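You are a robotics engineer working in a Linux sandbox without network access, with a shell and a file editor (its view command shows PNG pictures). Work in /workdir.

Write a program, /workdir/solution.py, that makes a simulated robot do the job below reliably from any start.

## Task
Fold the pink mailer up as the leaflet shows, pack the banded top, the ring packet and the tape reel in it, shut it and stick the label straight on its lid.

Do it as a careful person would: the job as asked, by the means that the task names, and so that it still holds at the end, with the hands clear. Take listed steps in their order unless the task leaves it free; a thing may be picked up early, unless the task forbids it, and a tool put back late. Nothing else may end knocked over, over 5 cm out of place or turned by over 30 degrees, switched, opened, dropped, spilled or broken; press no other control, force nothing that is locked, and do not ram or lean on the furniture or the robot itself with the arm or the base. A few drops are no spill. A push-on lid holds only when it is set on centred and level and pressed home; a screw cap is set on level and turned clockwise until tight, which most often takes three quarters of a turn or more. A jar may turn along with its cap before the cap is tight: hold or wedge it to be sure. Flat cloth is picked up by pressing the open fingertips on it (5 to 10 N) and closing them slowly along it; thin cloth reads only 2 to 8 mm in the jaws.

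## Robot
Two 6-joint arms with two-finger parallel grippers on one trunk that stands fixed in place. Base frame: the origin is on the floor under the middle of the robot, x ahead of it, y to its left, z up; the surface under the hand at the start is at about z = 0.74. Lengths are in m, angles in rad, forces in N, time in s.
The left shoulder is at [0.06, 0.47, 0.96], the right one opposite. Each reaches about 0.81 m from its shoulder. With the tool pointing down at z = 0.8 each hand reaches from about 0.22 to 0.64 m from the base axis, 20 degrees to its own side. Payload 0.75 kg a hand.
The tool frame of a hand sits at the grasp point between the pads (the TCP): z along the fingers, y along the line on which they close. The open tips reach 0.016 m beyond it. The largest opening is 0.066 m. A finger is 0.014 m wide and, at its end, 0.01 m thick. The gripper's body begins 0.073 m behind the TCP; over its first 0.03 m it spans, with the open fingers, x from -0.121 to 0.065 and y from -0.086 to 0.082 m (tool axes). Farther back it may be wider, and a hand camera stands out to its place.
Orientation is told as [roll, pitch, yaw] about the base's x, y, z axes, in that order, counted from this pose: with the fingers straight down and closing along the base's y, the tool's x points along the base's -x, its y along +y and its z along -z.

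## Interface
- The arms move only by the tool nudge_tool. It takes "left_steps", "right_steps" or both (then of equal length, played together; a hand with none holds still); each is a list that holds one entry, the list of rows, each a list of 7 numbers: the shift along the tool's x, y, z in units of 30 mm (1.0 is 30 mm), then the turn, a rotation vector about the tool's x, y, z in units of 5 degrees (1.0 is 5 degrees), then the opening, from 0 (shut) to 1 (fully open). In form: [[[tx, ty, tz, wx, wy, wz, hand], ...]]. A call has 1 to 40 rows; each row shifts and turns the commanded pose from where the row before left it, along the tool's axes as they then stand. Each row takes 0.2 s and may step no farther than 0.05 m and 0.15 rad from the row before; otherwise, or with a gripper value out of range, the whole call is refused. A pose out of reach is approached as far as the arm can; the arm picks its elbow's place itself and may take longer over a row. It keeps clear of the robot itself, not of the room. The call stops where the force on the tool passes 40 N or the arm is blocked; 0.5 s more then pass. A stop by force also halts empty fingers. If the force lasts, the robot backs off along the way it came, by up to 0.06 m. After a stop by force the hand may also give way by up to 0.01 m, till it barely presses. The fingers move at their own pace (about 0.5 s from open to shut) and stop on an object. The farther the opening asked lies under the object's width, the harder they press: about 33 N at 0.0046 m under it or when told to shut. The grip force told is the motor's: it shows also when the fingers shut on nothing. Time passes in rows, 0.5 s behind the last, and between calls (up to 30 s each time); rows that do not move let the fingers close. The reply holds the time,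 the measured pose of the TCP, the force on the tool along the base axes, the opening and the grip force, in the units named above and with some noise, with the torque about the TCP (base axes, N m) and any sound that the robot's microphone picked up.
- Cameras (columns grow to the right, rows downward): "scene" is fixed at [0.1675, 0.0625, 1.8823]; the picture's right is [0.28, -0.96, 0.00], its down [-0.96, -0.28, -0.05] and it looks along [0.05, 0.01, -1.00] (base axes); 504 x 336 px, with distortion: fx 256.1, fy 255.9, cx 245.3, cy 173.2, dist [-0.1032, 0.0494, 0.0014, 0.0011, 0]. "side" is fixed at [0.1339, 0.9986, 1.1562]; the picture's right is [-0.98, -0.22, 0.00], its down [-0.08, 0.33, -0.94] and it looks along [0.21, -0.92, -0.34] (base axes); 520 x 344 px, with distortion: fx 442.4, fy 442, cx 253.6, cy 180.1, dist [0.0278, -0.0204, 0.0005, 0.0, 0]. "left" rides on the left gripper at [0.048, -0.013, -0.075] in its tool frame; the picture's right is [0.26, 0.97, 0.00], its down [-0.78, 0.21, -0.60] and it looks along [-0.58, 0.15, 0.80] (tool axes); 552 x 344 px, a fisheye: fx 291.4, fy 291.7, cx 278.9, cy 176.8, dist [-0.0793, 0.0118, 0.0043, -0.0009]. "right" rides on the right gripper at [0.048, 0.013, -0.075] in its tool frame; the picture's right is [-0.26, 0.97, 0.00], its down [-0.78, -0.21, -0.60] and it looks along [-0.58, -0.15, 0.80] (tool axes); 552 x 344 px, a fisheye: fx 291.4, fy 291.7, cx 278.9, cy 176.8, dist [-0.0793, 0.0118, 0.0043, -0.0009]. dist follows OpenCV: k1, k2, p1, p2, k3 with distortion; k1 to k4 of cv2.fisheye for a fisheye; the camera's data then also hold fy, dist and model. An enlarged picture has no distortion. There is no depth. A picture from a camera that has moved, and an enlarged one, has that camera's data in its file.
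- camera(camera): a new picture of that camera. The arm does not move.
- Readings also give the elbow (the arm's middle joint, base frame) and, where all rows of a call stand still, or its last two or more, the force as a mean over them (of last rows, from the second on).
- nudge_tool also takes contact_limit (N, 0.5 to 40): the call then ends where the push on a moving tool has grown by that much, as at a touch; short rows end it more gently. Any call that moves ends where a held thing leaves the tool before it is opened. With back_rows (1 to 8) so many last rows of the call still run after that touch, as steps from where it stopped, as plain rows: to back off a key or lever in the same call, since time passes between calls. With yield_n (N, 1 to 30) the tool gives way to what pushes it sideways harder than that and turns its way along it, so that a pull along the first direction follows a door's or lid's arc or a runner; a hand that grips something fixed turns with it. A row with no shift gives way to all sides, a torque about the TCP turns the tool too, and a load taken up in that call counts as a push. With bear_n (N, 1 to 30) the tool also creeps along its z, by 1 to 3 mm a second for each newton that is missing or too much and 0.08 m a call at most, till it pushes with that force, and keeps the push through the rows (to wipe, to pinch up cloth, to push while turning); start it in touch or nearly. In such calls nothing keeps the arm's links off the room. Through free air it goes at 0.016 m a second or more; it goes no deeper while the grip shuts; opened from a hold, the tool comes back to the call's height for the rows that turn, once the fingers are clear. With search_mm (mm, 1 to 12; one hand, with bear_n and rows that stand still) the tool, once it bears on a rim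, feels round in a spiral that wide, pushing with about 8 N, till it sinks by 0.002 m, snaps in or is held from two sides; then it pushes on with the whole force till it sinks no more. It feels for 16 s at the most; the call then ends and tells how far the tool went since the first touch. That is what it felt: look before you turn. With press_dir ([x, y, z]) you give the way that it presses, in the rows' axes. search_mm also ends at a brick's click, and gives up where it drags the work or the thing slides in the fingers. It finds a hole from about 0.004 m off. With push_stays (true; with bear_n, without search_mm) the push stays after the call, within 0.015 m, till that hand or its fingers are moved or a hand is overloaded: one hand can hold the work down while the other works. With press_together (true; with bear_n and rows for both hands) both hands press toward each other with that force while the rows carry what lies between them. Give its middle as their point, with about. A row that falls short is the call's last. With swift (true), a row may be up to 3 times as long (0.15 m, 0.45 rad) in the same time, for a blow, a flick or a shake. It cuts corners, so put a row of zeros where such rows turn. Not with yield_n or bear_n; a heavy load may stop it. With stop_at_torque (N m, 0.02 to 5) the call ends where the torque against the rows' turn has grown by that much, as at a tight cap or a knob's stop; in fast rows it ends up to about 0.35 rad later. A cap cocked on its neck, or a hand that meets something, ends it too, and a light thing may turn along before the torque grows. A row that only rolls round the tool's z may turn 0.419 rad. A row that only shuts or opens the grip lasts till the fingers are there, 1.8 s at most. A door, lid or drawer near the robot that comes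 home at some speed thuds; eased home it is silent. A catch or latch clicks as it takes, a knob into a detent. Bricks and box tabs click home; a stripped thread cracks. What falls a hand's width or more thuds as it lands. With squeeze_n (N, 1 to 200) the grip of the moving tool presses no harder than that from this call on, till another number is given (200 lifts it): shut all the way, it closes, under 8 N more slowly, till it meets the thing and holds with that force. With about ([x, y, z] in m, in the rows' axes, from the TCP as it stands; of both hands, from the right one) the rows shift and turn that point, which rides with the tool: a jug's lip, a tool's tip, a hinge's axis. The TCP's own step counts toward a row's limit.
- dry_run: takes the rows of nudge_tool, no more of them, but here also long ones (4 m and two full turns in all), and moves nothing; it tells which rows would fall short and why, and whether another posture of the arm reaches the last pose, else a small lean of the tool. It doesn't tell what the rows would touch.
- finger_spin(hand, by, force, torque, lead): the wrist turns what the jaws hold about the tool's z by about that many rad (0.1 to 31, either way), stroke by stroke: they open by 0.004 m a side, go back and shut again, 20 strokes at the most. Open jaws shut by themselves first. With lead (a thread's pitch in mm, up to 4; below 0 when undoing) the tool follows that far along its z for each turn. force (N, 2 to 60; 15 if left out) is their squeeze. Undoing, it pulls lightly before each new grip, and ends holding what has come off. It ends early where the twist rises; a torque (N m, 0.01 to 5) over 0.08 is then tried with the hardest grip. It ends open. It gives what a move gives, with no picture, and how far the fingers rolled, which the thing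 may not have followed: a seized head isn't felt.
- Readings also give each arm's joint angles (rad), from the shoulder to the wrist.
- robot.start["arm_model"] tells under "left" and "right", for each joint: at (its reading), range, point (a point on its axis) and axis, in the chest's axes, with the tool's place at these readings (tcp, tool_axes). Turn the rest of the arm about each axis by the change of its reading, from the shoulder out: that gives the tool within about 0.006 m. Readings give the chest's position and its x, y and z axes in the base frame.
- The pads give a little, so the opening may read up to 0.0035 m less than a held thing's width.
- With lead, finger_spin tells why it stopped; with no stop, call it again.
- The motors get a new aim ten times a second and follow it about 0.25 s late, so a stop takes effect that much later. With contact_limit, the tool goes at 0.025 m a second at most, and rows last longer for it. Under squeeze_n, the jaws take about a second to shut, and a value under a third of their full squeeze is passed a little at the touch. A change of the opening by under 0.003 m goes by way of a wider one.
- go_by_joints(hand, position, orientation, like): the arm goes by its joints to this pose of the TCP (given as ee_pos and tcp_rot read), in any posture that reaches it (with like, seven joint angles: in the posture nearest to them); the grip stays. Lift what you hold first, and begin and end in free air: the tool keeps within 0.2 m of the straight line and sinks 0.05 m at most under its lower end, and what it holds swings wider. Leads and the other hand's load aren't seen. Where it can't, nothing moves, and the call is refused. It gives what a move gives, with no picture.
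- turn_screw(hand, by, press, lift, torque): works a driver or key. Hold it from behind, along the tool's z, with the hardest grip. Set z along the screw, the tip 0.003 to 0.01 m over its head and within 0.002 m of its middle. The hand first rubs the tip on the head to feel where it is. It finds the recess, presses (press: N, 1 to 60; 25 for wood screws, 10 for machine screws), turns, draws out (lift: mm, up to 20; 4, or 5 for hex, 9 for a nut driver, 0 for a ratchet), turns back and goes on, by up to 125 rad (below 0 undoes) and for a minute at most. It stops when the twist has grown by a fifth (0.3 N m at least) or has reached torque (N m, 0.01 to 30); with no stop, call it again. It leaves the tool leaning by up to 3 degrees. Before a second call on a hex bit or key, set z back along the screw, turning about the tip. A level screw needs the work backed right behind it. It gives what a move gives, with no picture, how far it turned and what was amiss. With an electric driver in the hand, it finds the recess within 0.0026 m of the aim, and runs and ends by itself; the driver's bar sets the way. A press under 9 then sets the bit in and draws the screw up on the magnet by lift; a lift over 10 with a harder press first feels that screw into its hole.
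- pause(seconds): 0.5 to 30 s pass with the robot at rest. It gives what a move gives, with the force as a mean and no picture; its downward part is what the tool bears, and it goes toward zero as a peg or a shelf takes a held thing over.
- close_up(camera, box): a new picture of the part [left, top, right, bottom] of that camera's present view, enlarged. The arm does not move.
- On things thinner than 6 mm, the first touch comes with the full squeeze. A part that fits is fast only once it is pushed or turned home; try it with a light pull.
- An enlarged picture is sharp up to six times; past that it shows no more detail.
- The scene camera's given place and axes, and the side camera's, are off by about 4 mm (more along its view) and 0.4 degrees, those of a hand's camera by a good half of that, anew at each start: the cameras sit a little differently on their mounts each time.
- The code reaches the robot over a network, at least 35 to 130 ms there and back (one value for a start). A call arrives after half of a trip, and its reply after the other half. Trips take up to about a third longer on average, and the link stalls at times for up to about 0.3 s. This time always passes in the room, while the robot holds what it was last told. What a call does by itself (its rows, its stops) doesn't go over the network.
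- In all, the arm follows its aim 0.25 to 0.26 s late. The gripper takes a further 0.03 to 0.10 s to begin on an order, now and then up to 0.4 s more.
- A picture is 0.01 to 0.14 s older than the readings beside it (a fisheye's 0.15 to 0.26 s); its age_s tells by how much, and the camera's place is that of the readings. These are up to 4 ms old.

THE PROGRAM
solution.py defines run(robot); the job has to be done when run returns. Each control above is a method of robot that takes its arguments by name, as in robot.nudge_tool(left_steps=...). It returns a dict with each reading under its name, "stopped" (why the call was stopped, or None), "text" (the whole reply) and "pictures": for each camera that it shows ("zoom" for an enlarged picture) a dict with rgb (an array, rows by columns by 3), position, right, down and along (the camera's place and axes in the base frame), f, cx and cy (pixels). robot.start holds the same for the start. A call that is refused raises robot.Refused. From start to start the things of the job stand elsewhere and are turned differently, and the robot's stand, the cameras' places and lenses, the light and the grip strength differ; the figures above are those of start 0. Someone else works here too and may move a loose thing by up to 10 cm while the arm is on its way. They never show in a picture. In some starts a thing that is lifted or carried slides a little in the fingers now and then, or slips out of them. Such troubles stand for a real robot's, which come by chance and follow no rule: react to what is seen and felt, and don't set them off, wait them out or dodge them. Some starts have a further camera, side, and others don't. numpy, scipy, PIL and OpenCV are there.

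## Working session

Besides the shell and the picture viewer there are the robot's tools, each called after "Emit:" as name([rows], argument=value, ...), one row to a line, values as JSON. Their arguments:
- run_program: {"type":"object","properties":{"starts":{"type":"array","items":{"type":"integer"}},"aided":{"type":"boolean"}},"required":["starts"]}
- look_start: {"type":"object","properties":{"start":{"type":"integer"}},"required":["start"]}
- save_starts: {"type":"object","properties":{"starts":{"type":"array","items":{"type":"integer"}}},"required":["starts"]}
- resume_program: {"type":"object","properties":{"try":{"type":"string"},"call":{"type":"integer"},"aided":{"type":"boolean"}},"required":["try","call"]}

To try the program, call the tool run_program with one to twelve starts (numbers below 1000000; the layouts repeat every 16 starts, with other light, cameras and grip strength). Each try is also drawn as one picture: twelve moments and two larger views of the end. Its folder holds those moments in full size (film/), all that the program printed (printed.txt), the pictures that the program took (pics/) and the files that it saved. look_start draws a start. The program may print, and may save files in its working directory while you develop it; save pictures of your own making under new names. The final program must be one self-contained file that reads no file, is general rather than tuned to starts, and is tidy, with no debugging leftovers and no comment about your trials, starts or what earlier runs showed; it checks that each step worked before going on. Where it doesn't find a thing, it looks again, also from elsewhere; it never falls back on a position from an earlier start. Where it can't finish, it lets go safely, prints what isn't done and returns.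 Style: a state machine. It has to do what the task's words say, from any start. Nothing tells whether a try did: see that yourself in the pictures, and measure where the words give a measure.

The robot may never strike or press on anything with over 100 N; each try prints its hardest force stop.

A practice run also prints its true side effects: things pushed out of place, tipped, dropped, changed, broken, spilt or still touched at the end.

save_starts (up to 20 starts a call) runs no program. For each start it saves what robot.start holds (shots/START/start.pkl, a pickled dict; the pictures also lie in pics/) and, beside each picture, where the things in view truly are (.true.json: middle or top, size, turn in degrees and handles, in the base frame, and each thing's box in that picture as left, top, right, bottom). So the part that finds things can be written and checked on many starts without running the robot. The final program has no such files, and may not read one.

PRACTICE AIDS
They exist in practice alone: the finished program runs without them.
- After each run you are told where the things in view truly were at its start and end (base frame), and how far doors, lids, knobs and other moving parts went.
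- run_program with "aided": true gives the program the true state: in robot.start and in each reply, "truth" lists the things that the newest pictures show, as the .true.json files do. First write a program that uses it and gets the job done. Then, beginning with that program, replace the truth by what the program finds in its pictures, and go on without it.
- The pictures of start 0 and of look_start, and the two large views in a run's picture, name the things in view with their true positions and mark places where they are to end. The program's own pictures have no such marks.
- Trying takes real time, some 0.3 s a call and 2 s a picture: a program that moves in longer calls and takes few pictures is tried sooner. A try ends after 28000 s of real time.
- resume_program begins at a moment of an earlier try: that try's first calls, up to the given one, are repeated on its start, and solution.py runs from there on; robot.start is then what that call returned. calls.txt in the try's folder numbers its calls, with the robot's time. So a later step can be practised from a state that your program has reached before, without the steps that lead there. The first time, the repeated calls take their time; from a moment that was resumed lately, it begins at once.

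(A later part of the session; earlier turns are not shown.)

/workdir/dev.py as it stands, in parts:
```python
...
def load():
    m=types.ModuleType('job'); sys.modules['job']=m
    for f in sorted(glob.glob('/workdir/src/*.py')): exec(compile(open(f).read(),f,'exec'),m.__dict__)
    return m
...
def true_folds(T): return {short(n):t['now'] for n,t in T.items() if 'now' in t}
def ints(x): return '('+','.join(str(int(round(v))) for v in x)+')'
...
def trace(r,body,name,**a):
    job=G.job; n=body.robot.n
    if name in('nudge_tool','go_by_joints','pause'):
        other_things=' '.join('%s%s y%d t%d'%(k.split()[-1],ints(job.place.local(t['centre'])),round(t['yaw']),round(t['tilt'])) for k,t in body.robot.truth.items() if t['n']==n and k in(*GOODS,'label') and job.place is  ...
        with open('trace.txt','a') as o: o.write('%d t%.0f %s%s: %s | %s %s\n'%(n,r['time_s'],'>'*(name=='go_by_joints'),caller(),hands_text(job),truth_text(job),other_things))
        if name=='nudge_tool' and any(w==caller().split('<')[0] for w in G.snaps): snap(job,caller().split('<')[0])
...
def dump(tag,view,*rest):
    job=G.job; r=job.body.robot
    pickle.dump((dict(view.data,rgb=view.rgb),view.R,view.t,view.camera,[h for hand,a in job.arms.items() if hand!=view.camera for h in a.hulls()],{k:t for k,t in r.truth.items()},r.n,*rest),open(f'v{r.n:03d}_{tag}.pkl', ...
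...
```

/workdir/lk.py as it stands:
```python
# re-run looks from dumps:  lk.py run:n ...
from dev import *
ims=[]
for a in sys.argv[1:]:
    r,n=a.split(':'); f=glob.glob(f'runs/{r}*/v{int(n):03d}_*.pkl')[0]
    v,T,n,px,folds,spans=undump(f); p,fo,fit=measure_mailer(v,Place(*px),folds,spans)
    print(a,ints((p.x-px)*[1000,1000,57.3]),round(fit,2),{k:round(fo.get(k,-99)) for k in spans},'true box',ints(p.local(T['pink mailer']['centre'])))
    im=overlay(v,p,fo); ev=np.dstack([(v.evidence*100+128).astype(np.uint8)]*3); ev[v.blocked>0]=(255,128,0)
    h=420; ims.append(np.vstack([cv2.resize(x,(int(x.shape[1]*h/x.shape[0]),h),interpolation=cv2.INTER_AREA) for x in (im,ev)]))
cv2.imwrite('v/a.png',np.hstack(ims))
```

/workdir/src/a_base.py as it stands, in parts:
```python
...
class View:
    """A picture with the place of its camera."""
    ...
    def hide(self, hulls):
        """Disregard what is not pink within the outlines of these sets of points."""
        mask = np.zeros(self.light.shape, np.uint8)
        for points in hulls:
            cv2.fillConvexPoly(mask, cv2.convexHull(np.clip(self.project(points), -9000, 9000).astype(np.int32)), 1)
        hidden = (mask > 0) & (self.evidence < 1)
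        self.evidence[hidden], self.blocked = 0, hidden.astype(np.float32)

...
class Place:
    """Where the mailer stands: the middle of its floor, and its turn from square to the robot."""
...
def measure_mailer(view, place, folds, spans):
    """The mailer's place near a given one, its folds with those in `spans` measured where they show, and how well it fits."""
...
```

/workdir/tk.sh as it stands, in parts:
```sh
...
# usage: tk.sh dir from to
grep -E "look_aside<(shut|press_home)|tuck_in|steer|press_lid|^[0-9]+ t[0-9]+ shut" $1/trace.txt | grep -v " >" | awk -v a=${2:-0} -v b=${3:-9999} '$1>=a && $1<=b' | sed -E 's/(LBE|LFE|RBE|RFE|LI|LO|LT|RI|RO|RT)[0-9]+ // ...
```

```bash
cd /workdir && grep -E "ASIDE|TROUBLE|==" runs/115_start153/notes.txt | sed -E 's/(LBE|LFE|RBE|RFE|LI|LO|LT|RI|RO|RT)[0-9]+ //g' | cut -c1-130 | sed -n 7,50p; ls runs/115_start153/v1[6-9]*aside* runs/115_start153/v2[0-2]*aside*; python3 lk.py 115_start153:167 115_start153:187 2>&1 | tail -3; sed -n 14,40p runs/115_start146/notes.txt | cut -c1-150
```

```text
== [127] t279 fold_ears right
== [140] t322 fold_ears left
== [161] t380 erect_walls left flap 84
  [169] ASIDE (2,1,0) 0.36 B71 F67 || B70 F68 | box(2,-10,2) y0.4 t0
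  [169] TROUBLE Trouble('the mailer does not look as it should from the side') look_aside:168<erect_walls:143
== [180] t408 erect_walls left flap 84
  [189] ASIDE (2,1,0) 0.37 B71 F67 || B70 F68 | box(2,-11,1) y0.3 t0
  [189] TROUBLE Trouble('the mailer does not look as it should from the side') look_aside:168<erect_walls:143
== [199] t435 erect_walls left flap 84
  [207] ASIDE (1,0,0) 0.55 B71 F67 || B70 F68 | box(1,-9,2) y0.2 t0
  [218] ASIDE (0,0,0) 0.62 B85 F83 || B84 F84 | box(1,-10,2) y-0.4 t0
== [218] t470 raise_side left
== [229] t494 erect_walls left flap 83
  [233] ASIDE (2,0,0) 0.60 B85 F83 || B84 F84 | box(0,-10,2) y-0.9 t0
  [240] ASIDE (-1,1,0) 0.78 B85 F84 || B84 F84 | box(1,-10,2) y0.2 t0
== [240] t512 roll_side left
== [247] t533 shift 0.0527361023531121
== [258] t555 raise_side right
== [275] t592 erect_walls right side 83
  [279] ASIDE (4,0,0) 0.90 B85 F81 || B84 F84 | box(6,-11,4) y-0.1 t2
  [286] ASIDE (-1,0,0) 0.92 B84 F89 || B84 F91 | box(4,-10,4) y-0.1 t2
== [286] t610 roll_side right
== [293] t630 shift 0.03
== [304] t651 erect_walls right side 79
  [312] ASIDE (1,3,0) 0.97 B84 F90 || B84 F90 | box(2,-9,2) y-0.2 t0
== [312] t663 shift 0.03
== [317] t671 pack 0
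== [334] t703 pack 1
== [352] t736 pack 2
== [370] t769 fold_tuck
  [379] ASIDE (0,3,0) 0.97 B83 F91 Lid0 Tk0 || B83 F91 | box(2,-9,2) y-0.2 t0
  [387] ASIDE (0,2,-1) 0.97 B87 F91 Lid2 Tk56 || B88 F91 Tk54 | box(2,-9,2) y-0.3 t0
== [387] t809 fold_wing right
  [392] ASIDE (1,3,0) 0.96 B87 F91 Lid2 Tk55 || B88 F91 Tk54 | box(2,-9,2) y0.6 t0
  [404] ASIDE (0,2,0) 0.91 RW87 B87 F91 Lid3 Tk56 || B89 F91 Tk54 | box(1,-8,1) y0.5 t0
== [404] t848 fold_wing left
  [413] ASIDE (0,-1,0) 0.56 B86 F91 Lid5 Tk56 || B89 F91 RW89 Tk54 | box(2,-8,1) y0.2 t0
  [425] ASIDE (0,0,1) 0.98 LW89 B89 F91 Lid3 Tk56 || F90 RW89 Tk54 | box(2,-8,1) y-0.3 t0
== [425] t892 crease_lid
  [430] ASIDE (0,-2,-1) 0.59 B89 F91 Lid3 Tk56 || B91 F90 LW91 Tk54 | box(-1,-9,1) y1.5 t0
== [448] t931 shut
  [454] ASIDE (2,-2,0) 0.45 B92 F91 Lid34 Tk55 || B91 F90 LW91 Lid35 Tk55 | box(-3,-11,1) y0.1 t0
== [475] t978 press_home
  [481] ASIDE (-1,0,0) 0.74 B90 F91 Lid88 Tk90 || B91 F84 LW91 Lid92 Tk88 | box(-1,-10,1) y-0.2 t0
runs/115_start153/v169_aside.pkl
runs/115_start153/v189_aside.pkl
runs/115_start153/v207_aside.pkl
runs/115_start153/v218_aside.pkl
    r,n=a.split(':'); f=glob.glob(f'runs/{r}*/v{int(n):03d}_*.pkl')[0]
                        ~~~~~~~~~~~~~~~~~~~~~~~~~~~~~~~~~~~~~~~~~~~^^^
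IndexError: list index out of range
  edge left 1.8 False
  edge left 2.5 False
  edge left 2.5 False
  edge left 4 False
  [120] look (2,-5,4) 0.96 B31 || B30 F17 LI19 | box(2,-4,2) y0.1 t0
== [120] t241 fold_back
  [121] look (0,0,0) 0.96 B31 || B30 F17 LI19 | box(2,-4,2) y0.1 t0
  [130] look (-39,-5,2) 0.92 B29 || B28 F18 LI19 | box(1,-4,2) y0.3 t0
  [140] look (-22,-4,2) 0.91 B29 || B28 LI19 | box(1,-4,2) y0.4 t0
  [149] look (1,-6,2) 0.90 B29 || B28 LI19 | box(2,-3,2) y-0.1 t0
  [157] look (-44,18,-16) 0.97 B44 || B43 LI19 | box(3,-3,2) y0.2 t0
  [157] TROUBLE Trouble('the mailer has moved under the hand') hold:213<fold_back:113
      L(-163,85,-2) e(0,1,0) F(-1,-1,22) w65 | B43 LI19 RW12 | box(3,-3,2) y0.2 t0
== [164] t348 fold_back
  [165] look (0,0,0) 0.96 B44 || LI19 RW12 | box(3,-3,2) y0.1 t0
  [171] look (0,0,0) 0.96 B44 || B43 F18 LI19 | box(3,-3,2) y0.1 t0
  [180] look (-12,-3,-5) 0.92 B42 || B40 F18 LI19 | box(2,-4,2) y0.1 t0
  [185] STOP swing_fork<overfold_back stopped in row 4 (right hand): the held thing left the tool; the commanded pose is now the measured one
  [189] look (0,-1,0) 0.96 B85 || B84 F18 LBE-3 LI19 | box(2,-4,2) y0.1 t0
== [189] t421 fold_front
  [190] look (0,0,0) 0.96 B85 || B84 F18 LBE-3 LI19 | box(2,-4,2) y0.1 t0
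  [193] look (-3,-2,-1) 0.97 B82 || B81 F18 LBE-3 LI19 | box(2,-4,2) y0.4 t0
  [201] look (12,0,3) 0.92 B82 F78 || B81 F80 LBE-3 LI19 | box(2,-6,2) y0.3 t0
== [201] t464 fold_ears right
  [202] look (0,0,0) 0.90 B82 F79 || B81 F80 LBE-3 LI19 | box(2,-6,2) y0.2 t0
== [214] t508 fold_ears left
  [219] look (0,0,1) 0.93 B74 F64 || LI19 RFE95 | box(1,-4,1) y0.5 t0
```

```bash
cd /workdir && python3 lk.py 115_start153:169 115_start153:454 115_start153:279 2>&1 | tail -3; grep -E "^1(0[0-9]|[1-6][0-9]) " runs/115_start146/trace.txt | sed -E 's/ t[0-9]+ / /; s/ top\(.*//' | cut -c1-190 | sed -n 18,64p; sed -n 8,15p runs/115_start146/notes.txt | cut -c1-150
```

```text
115_start153:169 (2,1,0) 0.36 {'back': 71, 'front': 67} true box (2,-10,2)
115_start153:454 (2,-2,0) 0.45 {'back': 92, 'front': 91, 'lid': 34, 'tuck': 55} true box (-3,-11,1)
115_start153:279 (4,0,0) 0.9 {'back': 85, 'front': 81} true box (6,-11,4)
117 pin<lift_walls: L(-143,0,15) e(-1,0,-1) F(-1,0,-4) w66 | B30 F17 LI19 | box(7,-2,1) y4.4 t0 
118 pin<lift_walls: L(-143,0,3) e(-1,0,-3) F(-4,-3,16) w66 | B30 F17 LI19 | box(7,-2,2) y4.4 t0 
119 bear<pin: L(-143,-1,3) e(0,-1,0) F(-5,-6,18) w66 | B30 F17 LI19 | box(7,-2,2) y4.4 t0 
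122 >pin<drag: L(-148,9,2) e(0,0,-1) F(-6,-5,20) w66 R(141,3,103) e(-261,66,-188) F(1,0,3) w66 | LI19 | box(2,-4,2) y0.1 t0 
123 pin<drag: L(-148,9,2) e(0,0,-1) F(-7,-6,20) w66 R(143,-1,15) e(1,-1,-1) F(1,-4,4) w66 | LI19 | box(2,-4,2) y0.1 t0 
124 pin<drag: L(-148,9,2) e(0,0,-1) F(-6,-5,20) w66 R(142,0,6) e(0,0,0) F(4,-5,21) w66 | LI19 | box(2,-4,2) y0.1 t0 
125 drag<fold_back: L(-150,71,1) e(-5,10,-1) F(-1,-5,12) w66 R(141,27,6) e(-1,0,0) F(4,-11,17) w66 | LI19 | box(0,16,1) y1.1 t0 
126 bear<drag: L(-150,71,0) e(0,0,-1) F(-2,-2,19) w66 R(142,27,6) e(1,0,-1) F(5,-7,21) w66 | LI19 | box(0,16,1) y1.1 t0 
127 unpin<drag: L(-154,21,0) e(-1,1,-1) F(-3,-3,20) w66 R(142,-1,6) e(0,-1,0) F(2,-5,3) w66 | LI19 | box(1,-23,2) y5.6 t0 
128 unpin<drag: L(-154,21,0) e(0,1,-1) F(-3,-3,20) w66 R(141,-1,96) e(-1,0,0) F(-1,-1,-6) w66 | LI19 | box(1,-23,2) y5.6 t0 
129 >park<drag: L(-154,21,0) e(0,1,-1) F(-2,-2,19) w66 | B28 F18 LI19 | box(1,-23,2) y5.6 t0 
131 >pin<drag: L(-149,53,0) e(0,1,-1) F(-1,-2,19) w66 R(144,-1,99) e(-256,90,-188) F(3,-6,3) w66 | LI19 | box(1,-4,2) y0.3 t0 
132 pin<drag: L(-149,53,0) e(0,1,-1) F(-4,-4,20) w66 R(142,-2,16) e(0,-2,0) F(2,-3,3) w66 | LI19 | box(1,-4,2) y0.3 t0 
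133 pin<drag: L(-148,54,1) e(0,2,-1) F(-3,-4,20) w66 R(142,-1,15) e(0,-1,-1) F(3,-5,3) w66 | LI19 | box(1,-4,2) y0.3 t0 
134 pin<drag: L(-149,54,1) e(0,1,-1) F(-2,-3,19) w66 R(142,0,6) e(0,0,0) F(2,-3,21) w66 | LI19 | box(1,-4,2) y0.3 t0 
135 drag<fold_back: L(-143,96,1) e(-3,9,0) F(-1,-5,11) w66 R(148,12,6) e(5,7,0) F(-2,3,4) w66 | LI19 | box(6,9,2) y-0.7 t0 
136 bear<drag: L(-145,96,-1) e(-2,1,-2) F(-6,-7,21) w66 R(149,12,6) e(1,0,-1) F(3,-3,20) w66 | LI19 | box(6,9,2) y-0.7 t0 
137 unpin<drag: L(-161,45,-1) e(-1,0,-2) F(-4,-8,20) w66 R(142,1,7) e(0,0,0) F(-2,-1,2) w66 | LI19 | box(0,-21,2) y7.0 t0 
138 unpin<drag: L(-161,46,-1) e(-1,1,-2) F(-4,-8,20) w66 R(143,0,96) e(1,-1,-1) F(-1,0,-5) w66 | LI19 | box(-1,-21,2) y7.0 t0 
139 >park<drag: L(-161,46,-1) e(-2,1,-2) F(-5,-6,20) w66 | B28 LI19 | box(-1,-21,2) y7.0 t0 
141 >pin<drag: L(-149,81,-1) e(-1,1,-2) F(-5,-5,21) w66 R(144,-1,99) e(-255,96,-187) F(3,-5,3) w66 | LI19 | box(1,-4,2) y0.4 t0 
142 pin<drag: L(-149,81,-1) e(-1,1,-2) F(-4,-6,19) w66 R(142,0,15) e(0,0,-1) F(3,-4,4) w66 | LI19 | box(1,-4,2) y0.4 t0 
143 pin<drag: L(-149,81,-1) e(-1,1,-2) F(-2,-4,19) w66 R(142,1,6) e(0,1,0) F(4,-5,21) w66 | LI19 | box(1,-4,2) y0.4 t0 
144 drag<fold_back: L(-149,100,-2) e(-5,2,-1) F(-7,-16,20) w65 R(146,4,7) e(5,9,1) F(-4,6,-2) w66 | LI19 | box(2,6,2) y-2.6 t0 
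145 bear<drag: L(-149,101,-2) e(0,1,1) F(-1,-3,22) w66 R(147,4,6) e(1,0,-1) F(4,-7,21) w66 | LI19 | box(2,6,2) y-2.6 t0 
146 unpin<drag: L(-162,64,-2) e(0,0,1) F(0,-4,24) w66 R(143,1,6) e(1,0,0) F(3,-4,3) w66 | LI19 | box(-2,-13,2) y3.8 t0 
147 unpin<drag: L(-163,64,-2) e(0,1,1) F(0,-2,23) w66 R(143,2,96) e(-1,1,0) F(0,0,-5) w66 | LI19 | box(-3,-13,2) y3.8 t0 
148 >park<drag: L(-163,64,-2) e(0,1,1) F(-2,-4,23) w66 | B28 LI19 | box(-3,-13,2) y3.8 t0 
150 >enter_fork<overfold_back: L(-153,84,-2) e(0,1,1) F(-1,-3,22) w66 R(199,99,204) e(-205,189,-82) F(0,-7,0) w66 | B28 LI19 RW12 | box(2,-3,2) y-0.1 t0 
151 enter_fork<overfold_back: L(-153,85,-2) e(0,1,0) F(0,-3,23) w66 R(48,160,59) e(4,3,-1) F(6,-10,4) w66 | B28 LI19 RW13 | box(3,-2,2) y-0.1 t0 
152 swing_fork<overfold_back: L(-153,84,-3) e(-1,0,0) F(-2,-3,23) w66 R(69,-40,51) e(4,11,3) F(-1,5,4) w33 | B82 LI19 RBE-3 RW9 | box(-28,-62,2) y-22.1 t0 
153 overfold_back<fold_back: L(-152,84,-2) e(0,1,0) F(-1,-3,23) w66 R(69,-44,48) e(4,7,1) F(1,3,2) w33 | B85 LI19 RW9 | box(-28,-62,2) y-22.1 t0 
154 swing_fork<overfold_back: L(-152,84,-2) e(0,1,0) F(-1,-2,23) w65 R(52,67,115) e(1,0,-3) F(4,-8,3) w66 | B43 LI19 LO3 RW13 | box(-18,-47,14) y-16.1 t6 
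155 leave_fork<overfold_back: L(-152,84,-2) e(0,1,0) F(-1,-2,23) w65 R(148,67,172) e(1,0,0) F(-2,7,-3) w66 | B43 LI19 RW12 | box(-18,-47,2) y-16.1 t0 
156 >park<hold: L(-152,84,-2) e(0,1,0) F(-1,-1,22) w65 | B43 LI19 | box(-18,-47,2) y-16.1 t0 
161 withdraw<let_go: L(-164,85,-2) e(0,0,0) F(-2,-5,8) w66 | B43 LI19 | box(4,-3,2) y0.2 t0 
162 withdraw<let_go: L(-210,81,74) e(-1,-2,-1) F(2,8,-4) w66 | B43 LI19 | box(3,-3,2) y0.2 t0 
163 withdraw<let_go: L(-211,82,125) e(-2,0,-1) F(-1,1,-5) w66 | B43 LI19 | box(3,-3,2) y0.2 t0 
164 >park<let_go:  | LI19 RW12 | box(3,-3,2) y0.2 t0 
166 >pin<hold: L(-143,-3,99) e(250,125,-192) F(-2,-6,2) w66 | B43 F18 LI19 | box(3,-3,2) y0.1 t0 
167 pin<hold: L(-142,-3,15) e(0,-3,-1) F(-2,-6,4) w66 | B43 F18 LI19 | box(3,-3,2) y0.1 t0 
168 pin<hold: L(-141,0,16) e(1,0,0) F(-1,-1,0) w66 | B43 F18 LI19 | box(3,-3,2) y0.1 t0 
169 pin<hold: L(-142,0,2) e(0,0,-4) F(0,-3,14) w66 | B43 F18 LI19 | box(3,-3,2) y0.1 t0 
  [51] look (0,0,0) 0.98  ||  | box(0,-5,1) y0.2 t0
  [56] look (4,-5,0) 0.97  ||  | box(2,-4,2) y-0.3 t0
  [61] look (0,1,1) 0.97  ||  | box(3,-4,1) y0.0 t0
== [61] t104 lift_walls
  [64] look (0,0,0) 0.98  ||  | box(3,-4,1) y0.0 t0
  [68] look (1,1,0) 0.98  ||  | box(2,-5,1) y0.1 t0
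  edge left 1.8 False
  edge left 2.5 False
```

View /workdir/v/a.png

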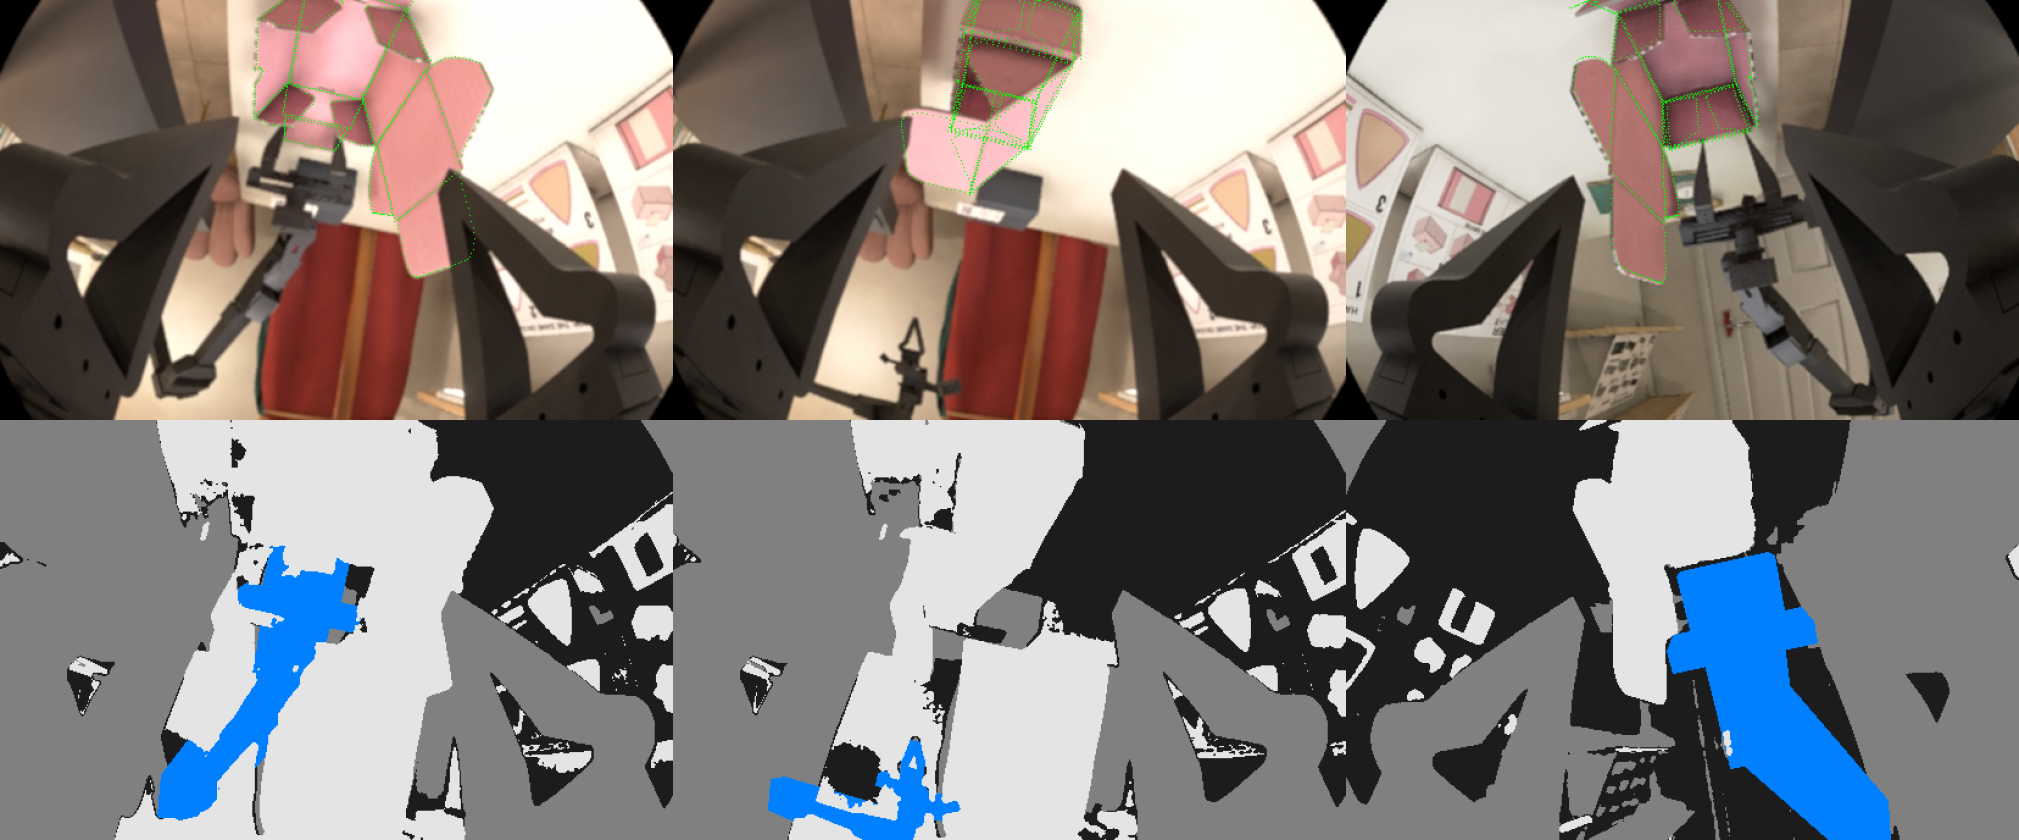

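```bash
cd /workdir && python3 lk.py 115_start146:121 115_start146:130 115_start146:140 115_start146:180 2>&1 | tail -4; grep -E "^(69|[7-9][0-9]|10[0-9]) " runs/115_start146/trace.txt | sed -E 's/ t[0-9]+ / /; s/ top\(.*//' | cut -c1-170 | grep -E "lift_edge|pinch_flap|tip_blank" | head -40; echo; grep -h "ASIDE" runs/11[0-5]*/notes.txt | awk '$4<0.6' | sed -E 's/(LBE|LFE|RBE|RFE|LI|LO|LT|RI|RO|RT)[0-9]+ //g; s/ \| box.*//' | sort -k4 | head -40
```

```text
115_start146:121 (0,0,0) 0.96 {'back': 31} true box (2,-4,2)
115_start146:130 (-39,-5,2) 0.92 {'back': 29} true box (1,-4,2)
115_start146:140 (-22,-4,2) 0.91 {'back': 29} true box (1,-4,2)
115_start146:180 (-12,-3,-5) 0.92 {'back': 42} true box (2,-4,2)
69 >pinch_flap<lift_walls: L(-213,-19,95) e(214,-29,-195) F(1,2,3) w0 R(1,-14,6) e(-1,2,0) F(4,-2,18) w0 |  | box(2,-5,1) y0.1 t0 
70 lift_edge<pinch_flap: L(-211,-24,10) e(-1,-2,0) F(-4,-4,3) w56 R(0,-15,6) e(-1,1,0) F(4,-1,20) w0 |  | box(2,-4,1) y0.1 t0 
71 lift_edge<pinch_flap: L(-210,-22,9) e(1,0,-1) F(-4,-4,3) w56 R(0,-15,6) e(-1,1,0) F(5,-2,19) w0 |  | box(2,-4,1) y0.1 t0 
72 lift_edge<pinch_flap: L(-175,-26,52) e(7,-4,0) F(-1,0,-6) w56 R(0,-15,6) e(-1,1,0) F(5,-2,18) w0 |  | box(2,-4,1) y0.1 t0 
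73 lift_edge<pinch_flap: L(-211,-23,19) e(2,-1,0) F(2,0,4) w56 R(0,-15,6) e(-1,1,0) F(4,-2,18) w0 |  | box(2,-4,1) y0.1 t0 
74 lift_edge<pinch_flap: L(-211,-23,9) e(0,-1,0) F(-4,-3,3) w56 R(0,-15,6) e(-1,1,0) F(5,-2,18) w0 |  | box(2,-4,1) y0.1 t0 
75 lift_edge<pinch_flap: L(-176,-27,51) e(6,-5,0) F(0,1,-6) w56 R(0,-15,6) e(-1,1,0) F(5,-2,19) w0 |  | box(2,-4,1) y0.1 t0 
76 lift_edge<pinch_flap: L(-210,-22,19) e(2,0,1) F(2,0,3) w56 R(0,-15,6) e(-1,1,0) F(5,-1,19) w0 |  | box(2,-4,1) y0.1 t0 
77 lift_edge<pinch_flap: L(-211,-23,9) e(0,-1,0) F(-4,-3,2) w56 R(0,-15,6) e(-1,1,0) F(5,-1,19) w0 |  | box(2,-4,1) y0.1 t0 
78 lift_edge<pinch_flap: L(-176,-27,51) e(6,-5,0) F(-1,0,-6) w56 R(0,-15,6) e(-1,1,0) F(3,-3,19) w0 |  | box(2,-4,1) y0.1 t0 
79 lift_edge<pinch_flap: L(-212,-23,19) e(1,-1,1) F(2,1,3) w56 R(0,-15,6) e(-1,1,0) F(5,-1,19) w0 |  | box(2,-4,1) y0.1 t0 
80 lift_edge<pinch_flap: L(-211,-23,8) e(0,-1,0) F(-4,-3,3) w56 R(0,-15,5) e(-1,1,-1) F(4,-2,18) w0 |  | box(2,-4,1) y0.1 t0 
81 lift_edge<pinch_flap: L(-176,-27,50) e(6,-5,0) F(0,0,-6) w56 R(1,-14,6) e(-1,2,0) F(3,-1,18) w0 | LI4 | box(2,-4,1) y0.1 t0 
82 lift_edge<pinch_flap: L(-211,-23,18) e(2,-1,1) F(2,1,3) w56 R(1,-14,6) e(-1,2,0) F(4,-1,18) w0 | LI4 | box(2,-4,1) y0.1 t0 
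83 lift_edge<pinch_flap: L(-211,-23,8) e(0,-1,0) F(-5,-3,3) w56 R(1,-14,6) e(-1,2,0) F(3,-1,18) w0 | LI4 | box(2,-4,1) y0.1 t0 
84 lift_edge<pinch_flap: L(-179,-24,50) e(3,-2,0) F(-3,0,-3) w57 R(1,-14,6) e(-1,2,0) F(4,-2,18) w0 | LI36 LT14 | box(2,-4,1) y0.1 t0 
85 lift_edge<pinch_flap: L(-210,-23,18) e(2,-1,1) F(6,4,-4) w56 R(1,-14,6) e(-1,2,0) F(2,-2,18) w0 | LI16 | box(2,-4,1) y0.1 t0 
86 pinch_flap<lift_walls: L(-211,-22,9) e(1,0,1) F(5,4,-5) w56 R(1,-14,6) e(-1,2,0) F(3,-1,18) w0 | LI16 | box(2,-4,1) y0.1 t0 
87 pinch_flap<lift_walls: L(-163,-22,68) e(-2,0,-1) F(2,3,-4) w57 R(1,-14,6) e(-1,2,0) F(3,-1,18) w0 | LI32 LO13 LT11 | box(2,-4,1) y0.1 t0 
88 pinch_flap<lift_walls: L(-184,-24,52) e(0,-2,-1) F(2,2,2) w2 R(-1,-14,6) e(-2,1,0) F(0,-1,16) w0 | LI38 LO11 LT12 | box(-2,-5,1) y0.1 t0 
91 tip_blank<lift_walls: L(-182,-35,71) e(1,-1,1) F(4,3,-3) w2 R(-2,-15,98) e(-2,-1,1) F(0,0,-5) w0 | LI39 LO10 LT11 | box(-1,-6,22) y1.0 t10 
92 tip_blank<lift_walls: L(-182,-35,70) e(1,-1,0) F(-3,-5,1) w2 R(-2,-45,98) e(-1,-1,1) F(-1,0,-5) w0 | LI39 LO10 LT11 | box(-1,-5,21) y1.0 t10 
93 >enter_fork<tip_blank: L(-182,-34,71) e(1,-1,0) F(-3,-4,1) w2 R(198,103,198) e(199,147,101) F(-3,8,-4) w0 | LI39 LO10 LT11 | box(0,-5,22) y1.0 t10 
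94 enter_fork<tip_blank: L(-182,-33,71) e(0,1,1) F(-2,-3,1) w2 R(46,167,39) e(3,2,-2) F(5,-8,4) w66 | LI38 LO12 LT11 RW4 | box(-1,-2,21) y1.0 t10 
95 tip_blank<lift_walls: L(-216,-24,129) e(0,-1,0) F(5,5,-2) w39 R(44,165,40) e(0,0,-1) F(4,-7,3) w66 | LI19 LO3 RW3 | box(7,-6,21) y3.0 t8 

  [169] ASIDE (2,1,0) 0.36 B71 F67 || B70 F68
  [189] ASIDE (2,1,0) 0.37 B71 F67 || B70 F68
  [365] ASIDE (0,1,-1) 0.42 B88 F83 Lid0 Tk59 || B88 F83 Tk55
  [454] ASIDE (2,-2,0) 0.45 B92 F91 Lid34 Tk55 || B91 F90 LW91 Lid35 Tk55
  [281] ASIDE (1,2,0) 0.50 B84 F84 || B83 F84
  [367] ASIDE (0,1,0) 0.50 B86 F91 Lid2 Tk58 || B88 F90 LW-4 Tk54
  [207] ASIDE (1,0,0) 0.55 B71 F67 || B70 F68
  [389] ASIDE (1,-2,0) 0.56 B85 F89 Lid-2 Tk1 || B84 F91
  [413] ASIDE (0,-1,0) 0.56 B86 F91 Lid5 Tk56 || B89 F91 RW89 Tk54
  [186] ASIDE (1,0,0) 0.58 B84 F83 || B84 F84 LW17
  [191] ASIDE (0,1,0) 0.58 B85 F83 || B84 F84 LW15
  [253] ASIDE (1,0,-2) 0.59 B87 F88 || B83 F91 LW10 Lid4
  [430] ASIDE (0,-2,-1) 0.59 B89 F91 Lid3 Tk56 || B91 F90 LW91 Tk54
```

View /workdir/v/a.png

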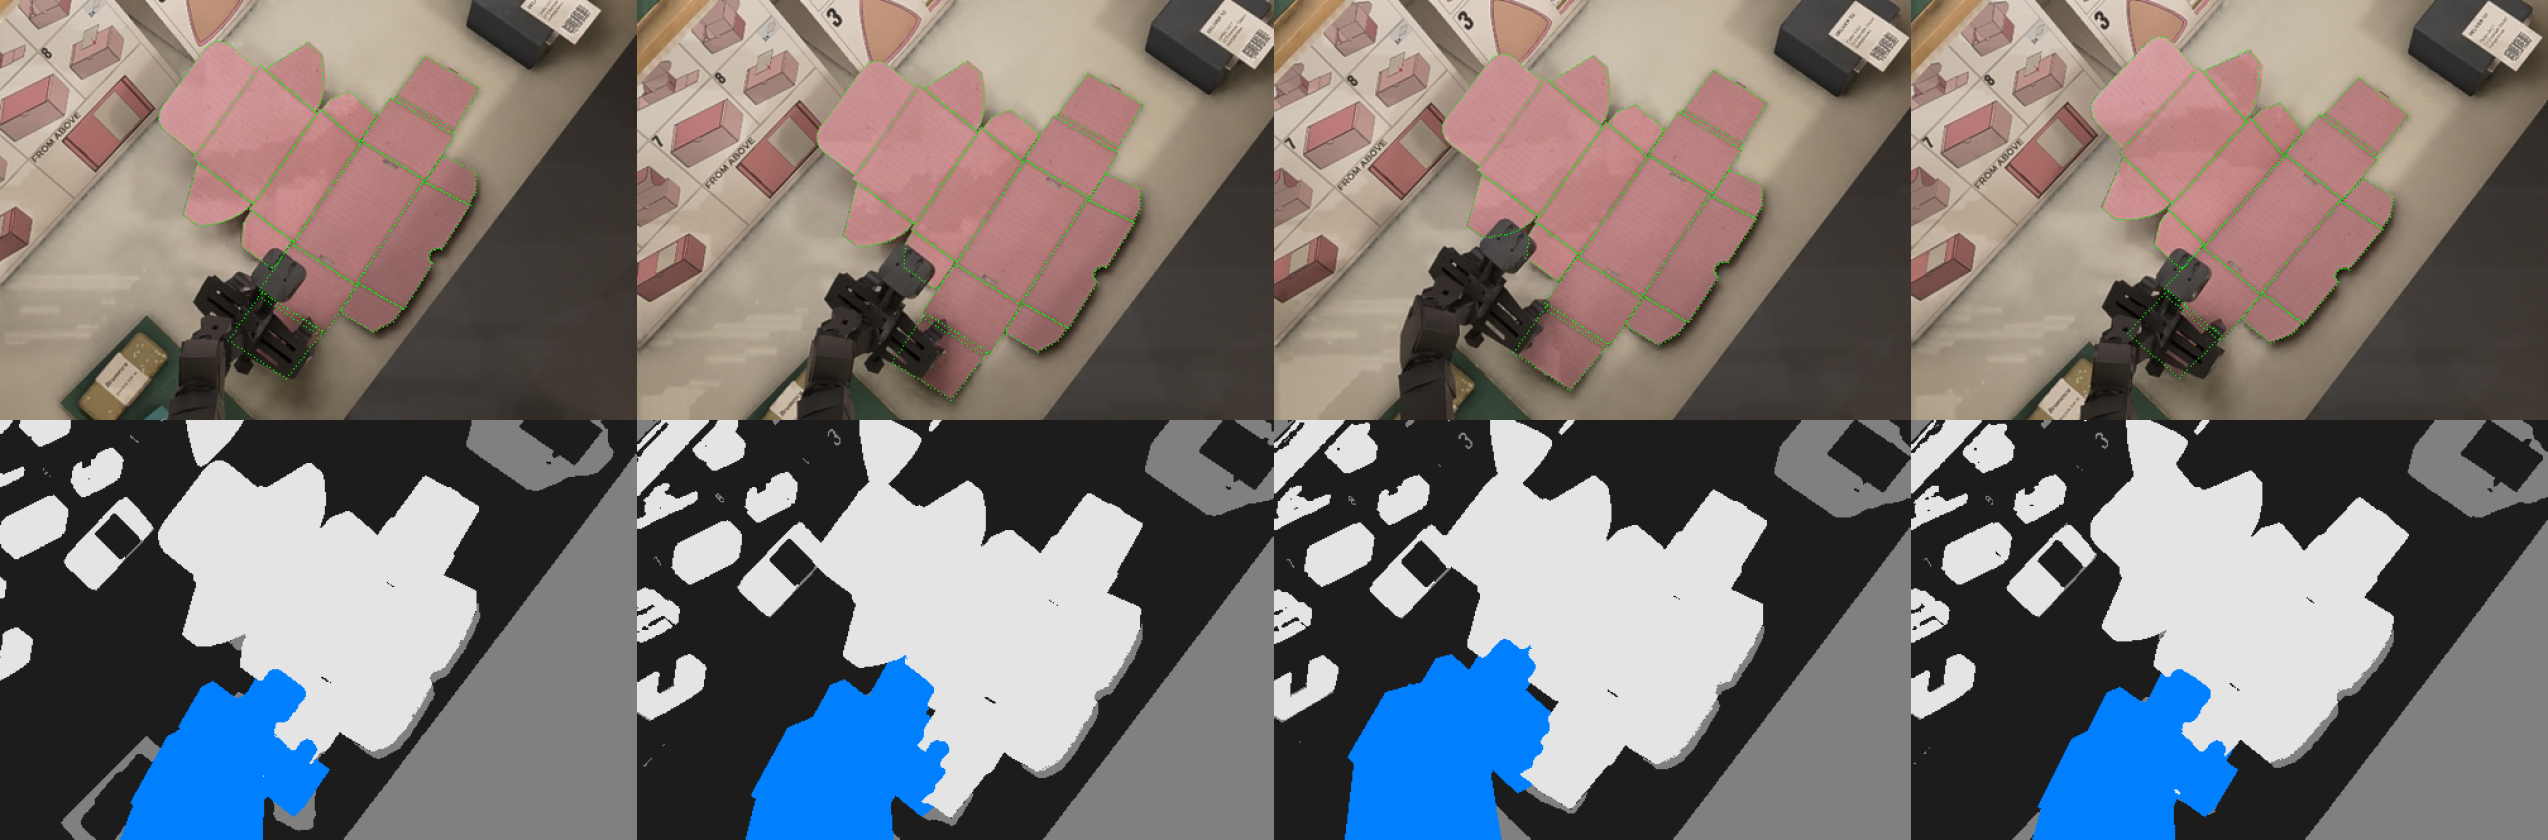

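```bash
cd /workdir; nproc; grep -c "edge " runs/1{08,09,10,11,12,13,15}_*/notes.txt | awk -F: '{c[$2]++} END{for(k in c) print k" misses:",c[k]}'; for d in runs/1{08,09,10,11,12,13,15}_*; do n=$(grep -c "edge " $d/notes.txt); [ $n -ge 2 ] && echo $d $(grep "edge " $d/notes.txt | awk '{print substr($2,1,1) $3}'); done
python3 - <<'EOF'
import re,glob,numpy as np
out=[]
for f in sorted(glob.glob('runs/11[1235]_*/trace.txt')):
    for l in open(f):
        m=re.match(r'(\d+) t\d+ >(\w+)<(\w+): (.*?)\|',l)
        if not m or m.group(3) not in('overfold_back','fold_front','fold_ears','erect_walls','raise_side','roll_flap','fold_tuck','fold_wing','stand_flap'): continue
        for h,u,v,w,fz in re.findall(r'([LR])\((-?\d+),(-?\d+),(-?\d+)\) e\S+ F\(-?\d+,-?\d+,(-?\d+)\)',m.group(4)):
            u,v,w=abs(int(u)),int(v),int(w)
            if int(fz)>12 and w<15: out.append((round(np.hypot(u-142,v)),'flap',f[5:17],m.group(1),m.group(2),u,v))
            elif int(fz)>12 and 70<w<90: out.append((round(np.hypot(u-75,v+14)),'side',f[5:17],m.group(1),m.group(2),u,v))
for k in('flap','side'):
    d=np.array([o[0] for o in out if o[1]==k]); print(k,len(d),np.percentile(d,[50,90,97,99]))
    for o in sorted([o for o in out if o[1]==k],reverse=True)[:12]: print(o)
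EOF
```

```text
2
0 misses: 30
1 misses: 14
2 misses: 8
3 misses: 5
4 misses: 4
6 misses: 1
runs/109_start92 l1.8 r1.8 r2.5
runs/109_start93 r1.8 r2.5
runs/109_start94 r1.8 r2.5 r2.5
runs/109_start95 l1.8 r1.8
runs/111_start103 l1.8 r1.8
runs/111_start98 l1.8 l2.5 l2.5
runs/112_start108 l1.8 l2.5 l2.5 l4 l4 r1.8
runs/112_start110 r1.8 r2.5 r2.5 r4
runs/112_start112 r1.8 r2.5
runs/112_start113 r1.8 r2.5
runs/112_start115 l1.8 l2.5 l2.5 l4
runs/112_start117 l1.8 l2.5
runs/112_start118 l1.8 r1.8
runs/113_start129 r1.8 r2.5 r2.5
runs/113_start130 l1.8 r1.8 r2.5
runs/115_start146 l1.8 l2.5 l2.5 l4
runs/115_start150 l1.8 l2.5 r1.8 r2.5
runs/115_start151 l1.8 r1.8
flap 597 [ 5.  9. 13. 16.]
(85, 'flap', '115_start146', '150', 'enter_fork', 153, 84)
(20, 'flap', '112_start112', '114', 'enter_fork', 123, 5)
(18, 'flap', '115_start144', '136', 'push_ear', 131, 14)
(17, 'flap', '112_start112', '136', 'push_ear', 128, 10)
(17, 'flap', '112_start112', '127', 'overfold_front', 128, 9)
(16, 'flap', '115_start144', '127', 'overfold_front', 130, 10)
(16, 'flap', '113_start128', '126', 'overfold_front', 132, 12)
(16, 'flap', '113_start128', '113', 'enter_fork', 130, 11)
(16, 'flap', '113_start122', '139', 'push_ear', 139, 16)
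(16, 'flap', '111_start96/', '134', 'push_ear', 131, 12)
(16, 'flap', '111_start96/', '125', 'overfold_front', 131, 11)
(16, 'flap', '111_start96/', '112', 'enter_fork', 129, 9)
side 661 [ 2.   5.   6.2 10. ]
(16, 'side', '115_start139', '250', 'fly_die', 91, -16)
(16, 'side', '115_start139', '247', 'look_aside', 91, -15)
(16, 'side', '115_start139', '243', 'erect', 91, -15)
(16, 'side', '115_start139', '240', 'look_aside', 91, -16)
(11, 'side', '111_start96/', '251', 'look_aside', 83, -7)
(11, 'side', '111_start107', '461', 'look_aside', 75, -25)
(10, 'side', '111_start96/', '247', 'erect', 83, -8)
(10, 'side', '111_start100', '477', 'look_aside', 84, -18)
(10, 'side', '111_start100', '473', 'erect', 84, -18)
(9, 'side', '115_start144', '276', 'fly_die', 70, -6)
(9, 'side', '112_start114', '258', 'look_aside', 72, -22)
(9, 'side', '111_start96/', '254', 'fly_die', 83, -9)
```

```bash
cd /workdir && cat > ref_test.py <<'EOF'
import os; os.environ['OMP_NUM_THREADS']=os.environ['OPENBLAS_NUM_THREADS']='1'
from dev import *
from multiprocessing import Pool
def refs(f):
    d=pickle.load(open(f,'rb'))[0]; s=cv2.GaussianBlur(d['rgb'].astype(np.float32),(0,0),0.7); light=s.mean(2)
    pink=(s[...,0]-s[...,1])/(light+20); dark=0.47*np.percentile(light,88); b=light>1.6*dark; u=b&(s[...,0]<250)
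    return f,np.percentile(pink[b],20),np.percentile(pink[u],20) if u.any() else np.nan,1-u.sum()/b.sum()
if __name__=='__main__':
    fs=sorted(glob.glob('runs/11[0-5]*/v*_aside.pkl')+glob.glob('runs/11[0-5]*/v*_look.pkl'))
    with Pool(4) as p: R=p.map(refs,fs)
    print(len(R)); big=[r for r in R if abs(r[2]-r[1])>0.01]; print(len(big))
    from collections import defaultdict
    by=defaultdict(list)
    for r in big: by[r[0].split('/')[1]+r[0][-9:-4]].append(r)
    for k,v in by.items(): print(k,len(v),'ref %.3f'%np.mean([r[1] for r in v]),'diff %.3f max %.3f'%(np.mean([r[2]-r[1] for r in v]),max(r[2]-r[1] for r in v)),'sat %.2f'%np.mean([r[3] for r in v]))
    pickle.dump([r[0] for r in big],open('big.pkl','wb'))
EOF
time python3 ref_test.py
```

```text
3344
118
111_start100aside 4 ref 0.018 diff 0.020 max 0.038 sat 0.45
111_start106aside 5 ref 0.011 diff 0.029 max 0.052 sat 0.34
111_start97aside 1 ref 0.000 diff 0.013 max 0.013 sat 0.46
111_start98aside 3 ref 0.020 diff 0.017 max 0.019 sat 0.43
112_start108aside 5 ref 0.012 diff 0.026 max 0.035 sat 0.32
112_start109aside 1 ref -0.047 diff -0.011 max -0.011 sat 0.42
112_start110aside 3 ref 0.002 diff 0.017 max 0.019 sat 0.41
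112_start112aside 1 ref 0.015 diff 0.010 max 0.010 sat 0.32
112_start116_look 53 ref 0.001 diff 0.058 max 0.066 sat 0.72
112_start116aside 1 ref 0.002 diff 0.028 max 0.028 sat 0.50
112_start117aside 1 ref 0.049 diff 0.010 max 0.010 sat 0.34
113_start122aside 5 ref 0.020 diff 0.030 max 0.044 sat 0.48
113_start124aside 1 ref 0.001 diff 0.055 max 0.055 sat 0.50
113_start125aside 4 ref 0.035 diff 0.023 max 0.033 sat 0.33
113_start127aside 2 ref 0.036 diff 0.020 max 0.030 sat 0.44
113_start130aside 2 ref 0.045 diff 0.023 max 0.029 sat 0.26
113_start131aside 5 ref 0.122 diff 0.024 max 0.026 sat 0.25
115_start145aside 2 ref 0.017 diff 0.027 max 0.034 sat 0.36
115_start149aside 1 ref 0.025 diff 0.013 max 0.013 sat 0.39
115_start150aside 6 ref 0.016 diff 0.059 max 0.075 sat 0.56
115_start152aside 1 ref 0.005 diff 0.018 max 0.018 sat 0.50
115_start153aside 11 ref 0.009 diff 0.075 max 0.095 sat 0.68
real	0m44.600s
user	0m59.109s
sys	0m23.100s
```

```bash
cd /workdir && cat > ref_test2.py <<'EOF'
import os; os.environ['OMP_NUM_THREADS']=os.environ['OPENBLAS_NUM_THREADS']='1'
from dev import *
from multiprocessing import Pool
def one(f):
    out=[]
    for share in (0,0.5,1):
        d,R,t,cam,hulls,T,n,px,folds,spans=pickle.load(open(f,'rb')); v=View(d); v.R,v.t,v.camera=R,t,cam
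        s=cv2.GaussianBlur(d['rgb'].astype(np.float32),(0,0),0.7); b=v.light>1.6*v.dark
        ref=(1-share)*np.percentile(v.pink[b],20)+share*np.percentile(v.pink[b&(s[...,0]<250)],20)
        v.evidence=np.where(v.pink-ref>np.interp(v.light/v.dark,[0.9,1.2,1.7],[0.25,0.16,0.085]),1.0,-1.0*(v.light>v.dark)).astype(np.float32); v.hide(hulls)
        p,fo,fit=measure_mailer(v,Place(*px),folds,spans); tf=true_folds(T)
        out.append((fit,max([abs(fo.get(k,0)-tf[k]) for k in spans if k in tf] or [0]),p.x))
    return f,out
if __name__=='__main__':
    with Pool(2) as p: R=p.map(one,pickle.load(open('big.pkl','rb')))
    for k in('aside','look'):
        A=np.array([[o[:2] for o in r[1]] for r in R if k in r[0]]); print(k,len(A),'fit min',A[:,:,0].min(0),'mean',A[:,:,0].mean(0),'err mean',A[:,:,1].mean(0),'n>8',(A[:,:,1]>8).sum(0))
    for f,o in R:
        if max(x[1] for x in o)>8 or min(x[0] for x in o)<0.55 or np.abs(o[0][2]-o[2][2])[:2].max()>0.002: print(f[5:],' | '.join('%.2f %3.0f %s'%(x[0],x[1],ints((x[2]-o[0][2])*[1000,1000,57])) for x in o))
EOF
time python3 ref_test2.py
```

```text
aside 65 fit min [0.364 0.537 0.562] mean [0.767 0.866 0.88 ] err mean [5.706 5.131 5.608] n>8 [5 5 7]
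look 53 fit min [0.643 0.689 0.685] mean [0.937 0.941 0.923] err mean [3.77  3.29  3.301] n>8 [3 2 2]
111_start100/v253_aside.pkl 0.70   4 (0,0,0) | 0.85   2 (0,0,0) | 0.89   2 (-2,-2,0)
111_start100/v367_aside.pkl 0.50   3 (0,0,0) | 0.67   3 (0,-1,0) | 0.91   3 (0,-1,0)
111_start98/v394_aside.pkl 0.83  12 (0,0,0) | 0.80  19 (1,0,0) | 0.72  19 (1,0,0)
112_start116/v437_aside.pkl 0.89   3 (0,0,0) | 0.88  28 (0,0,0) | 0.78  28 (0,0,0)
112_start116/v489_look.pkl 0.97  53 (0,0,0) | 0.96  53 (0,0,0) | 0.95  53 (0,0,0)
112_start116/v565_look.pkl 0.87  30 (0,0,0) | 0.89   6 (0,0,0) | 0.86   6 (0,0,0)
112_start116/v570_look.pkl 0.90  36 (0,0,0) | 0.89  34 (0,0,0) | 0.88  35 (0,0,0)
113_start122/v419_aside.pkl 0.88  54 (0,0,0) | 0.91  55 (0,0,0) | 0.85  26 (0,0,0)
113_start122/v479_aside.pkl 0.75  55 (0,0,0) | 0.74  30 (0,0,0) | 0.62  58 (0,0,0)
113_start122/v507_aside.pkl 0.61  57 (0,0,0) | 0.54  58 (0,2,0) | 0.56  59 (0,2,0)
113_start124/v387_aside.pkl 0.84  51 (0,0,0) | 0.82   5 (0,0,0) | 0.84   5 (0,0,0)
113_start131/v261_aside.pkl 0.60   3 (0,0,0) | 0.85   2 (-1,-5,0) | 0.94   2 (-1,-4,0)
115_start150/v281_aside.pkl 0.50   1 (0,0,0) | 0.96   1 (-1,0,0) | 0.98   1 (-1,0,0)
115_start150/v365_aside.pkl 0.42   5 (0,0,0) | 0.92   5 (0,0,0) | 0.84   5 (0,0,0)
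115_start153/v169_aside.pkl 0.36   1 (0,0,0) | 0.85   1 (0,0,0) | 0.87   1 (0,0,0)
115_start153/v189_aside.pkl 0.37   1 (0,0,0) | 0.86   0 (-1,0,0) | 0.88   1 (-1,0,0)
115_start153/v413_aside.pkl 0.56   4 (0,0,0) | 0.90   3 (0,0,0) | 0.89  27 (0,0,0)
115_start153/v430_aside.pkl 0.59   2 (0,0,0) | 0.90   4 (-1,2,0) | 0.77  17 (-1,2,0)
115_start153/v454_aside.pkl 0.45   1 (0,0,0) | 0.88   4 (-2,4,0) | 0.92   4 (-2,3,0)
real	2m4.969s
user	3m48.672s
sys	0m3.326s
```

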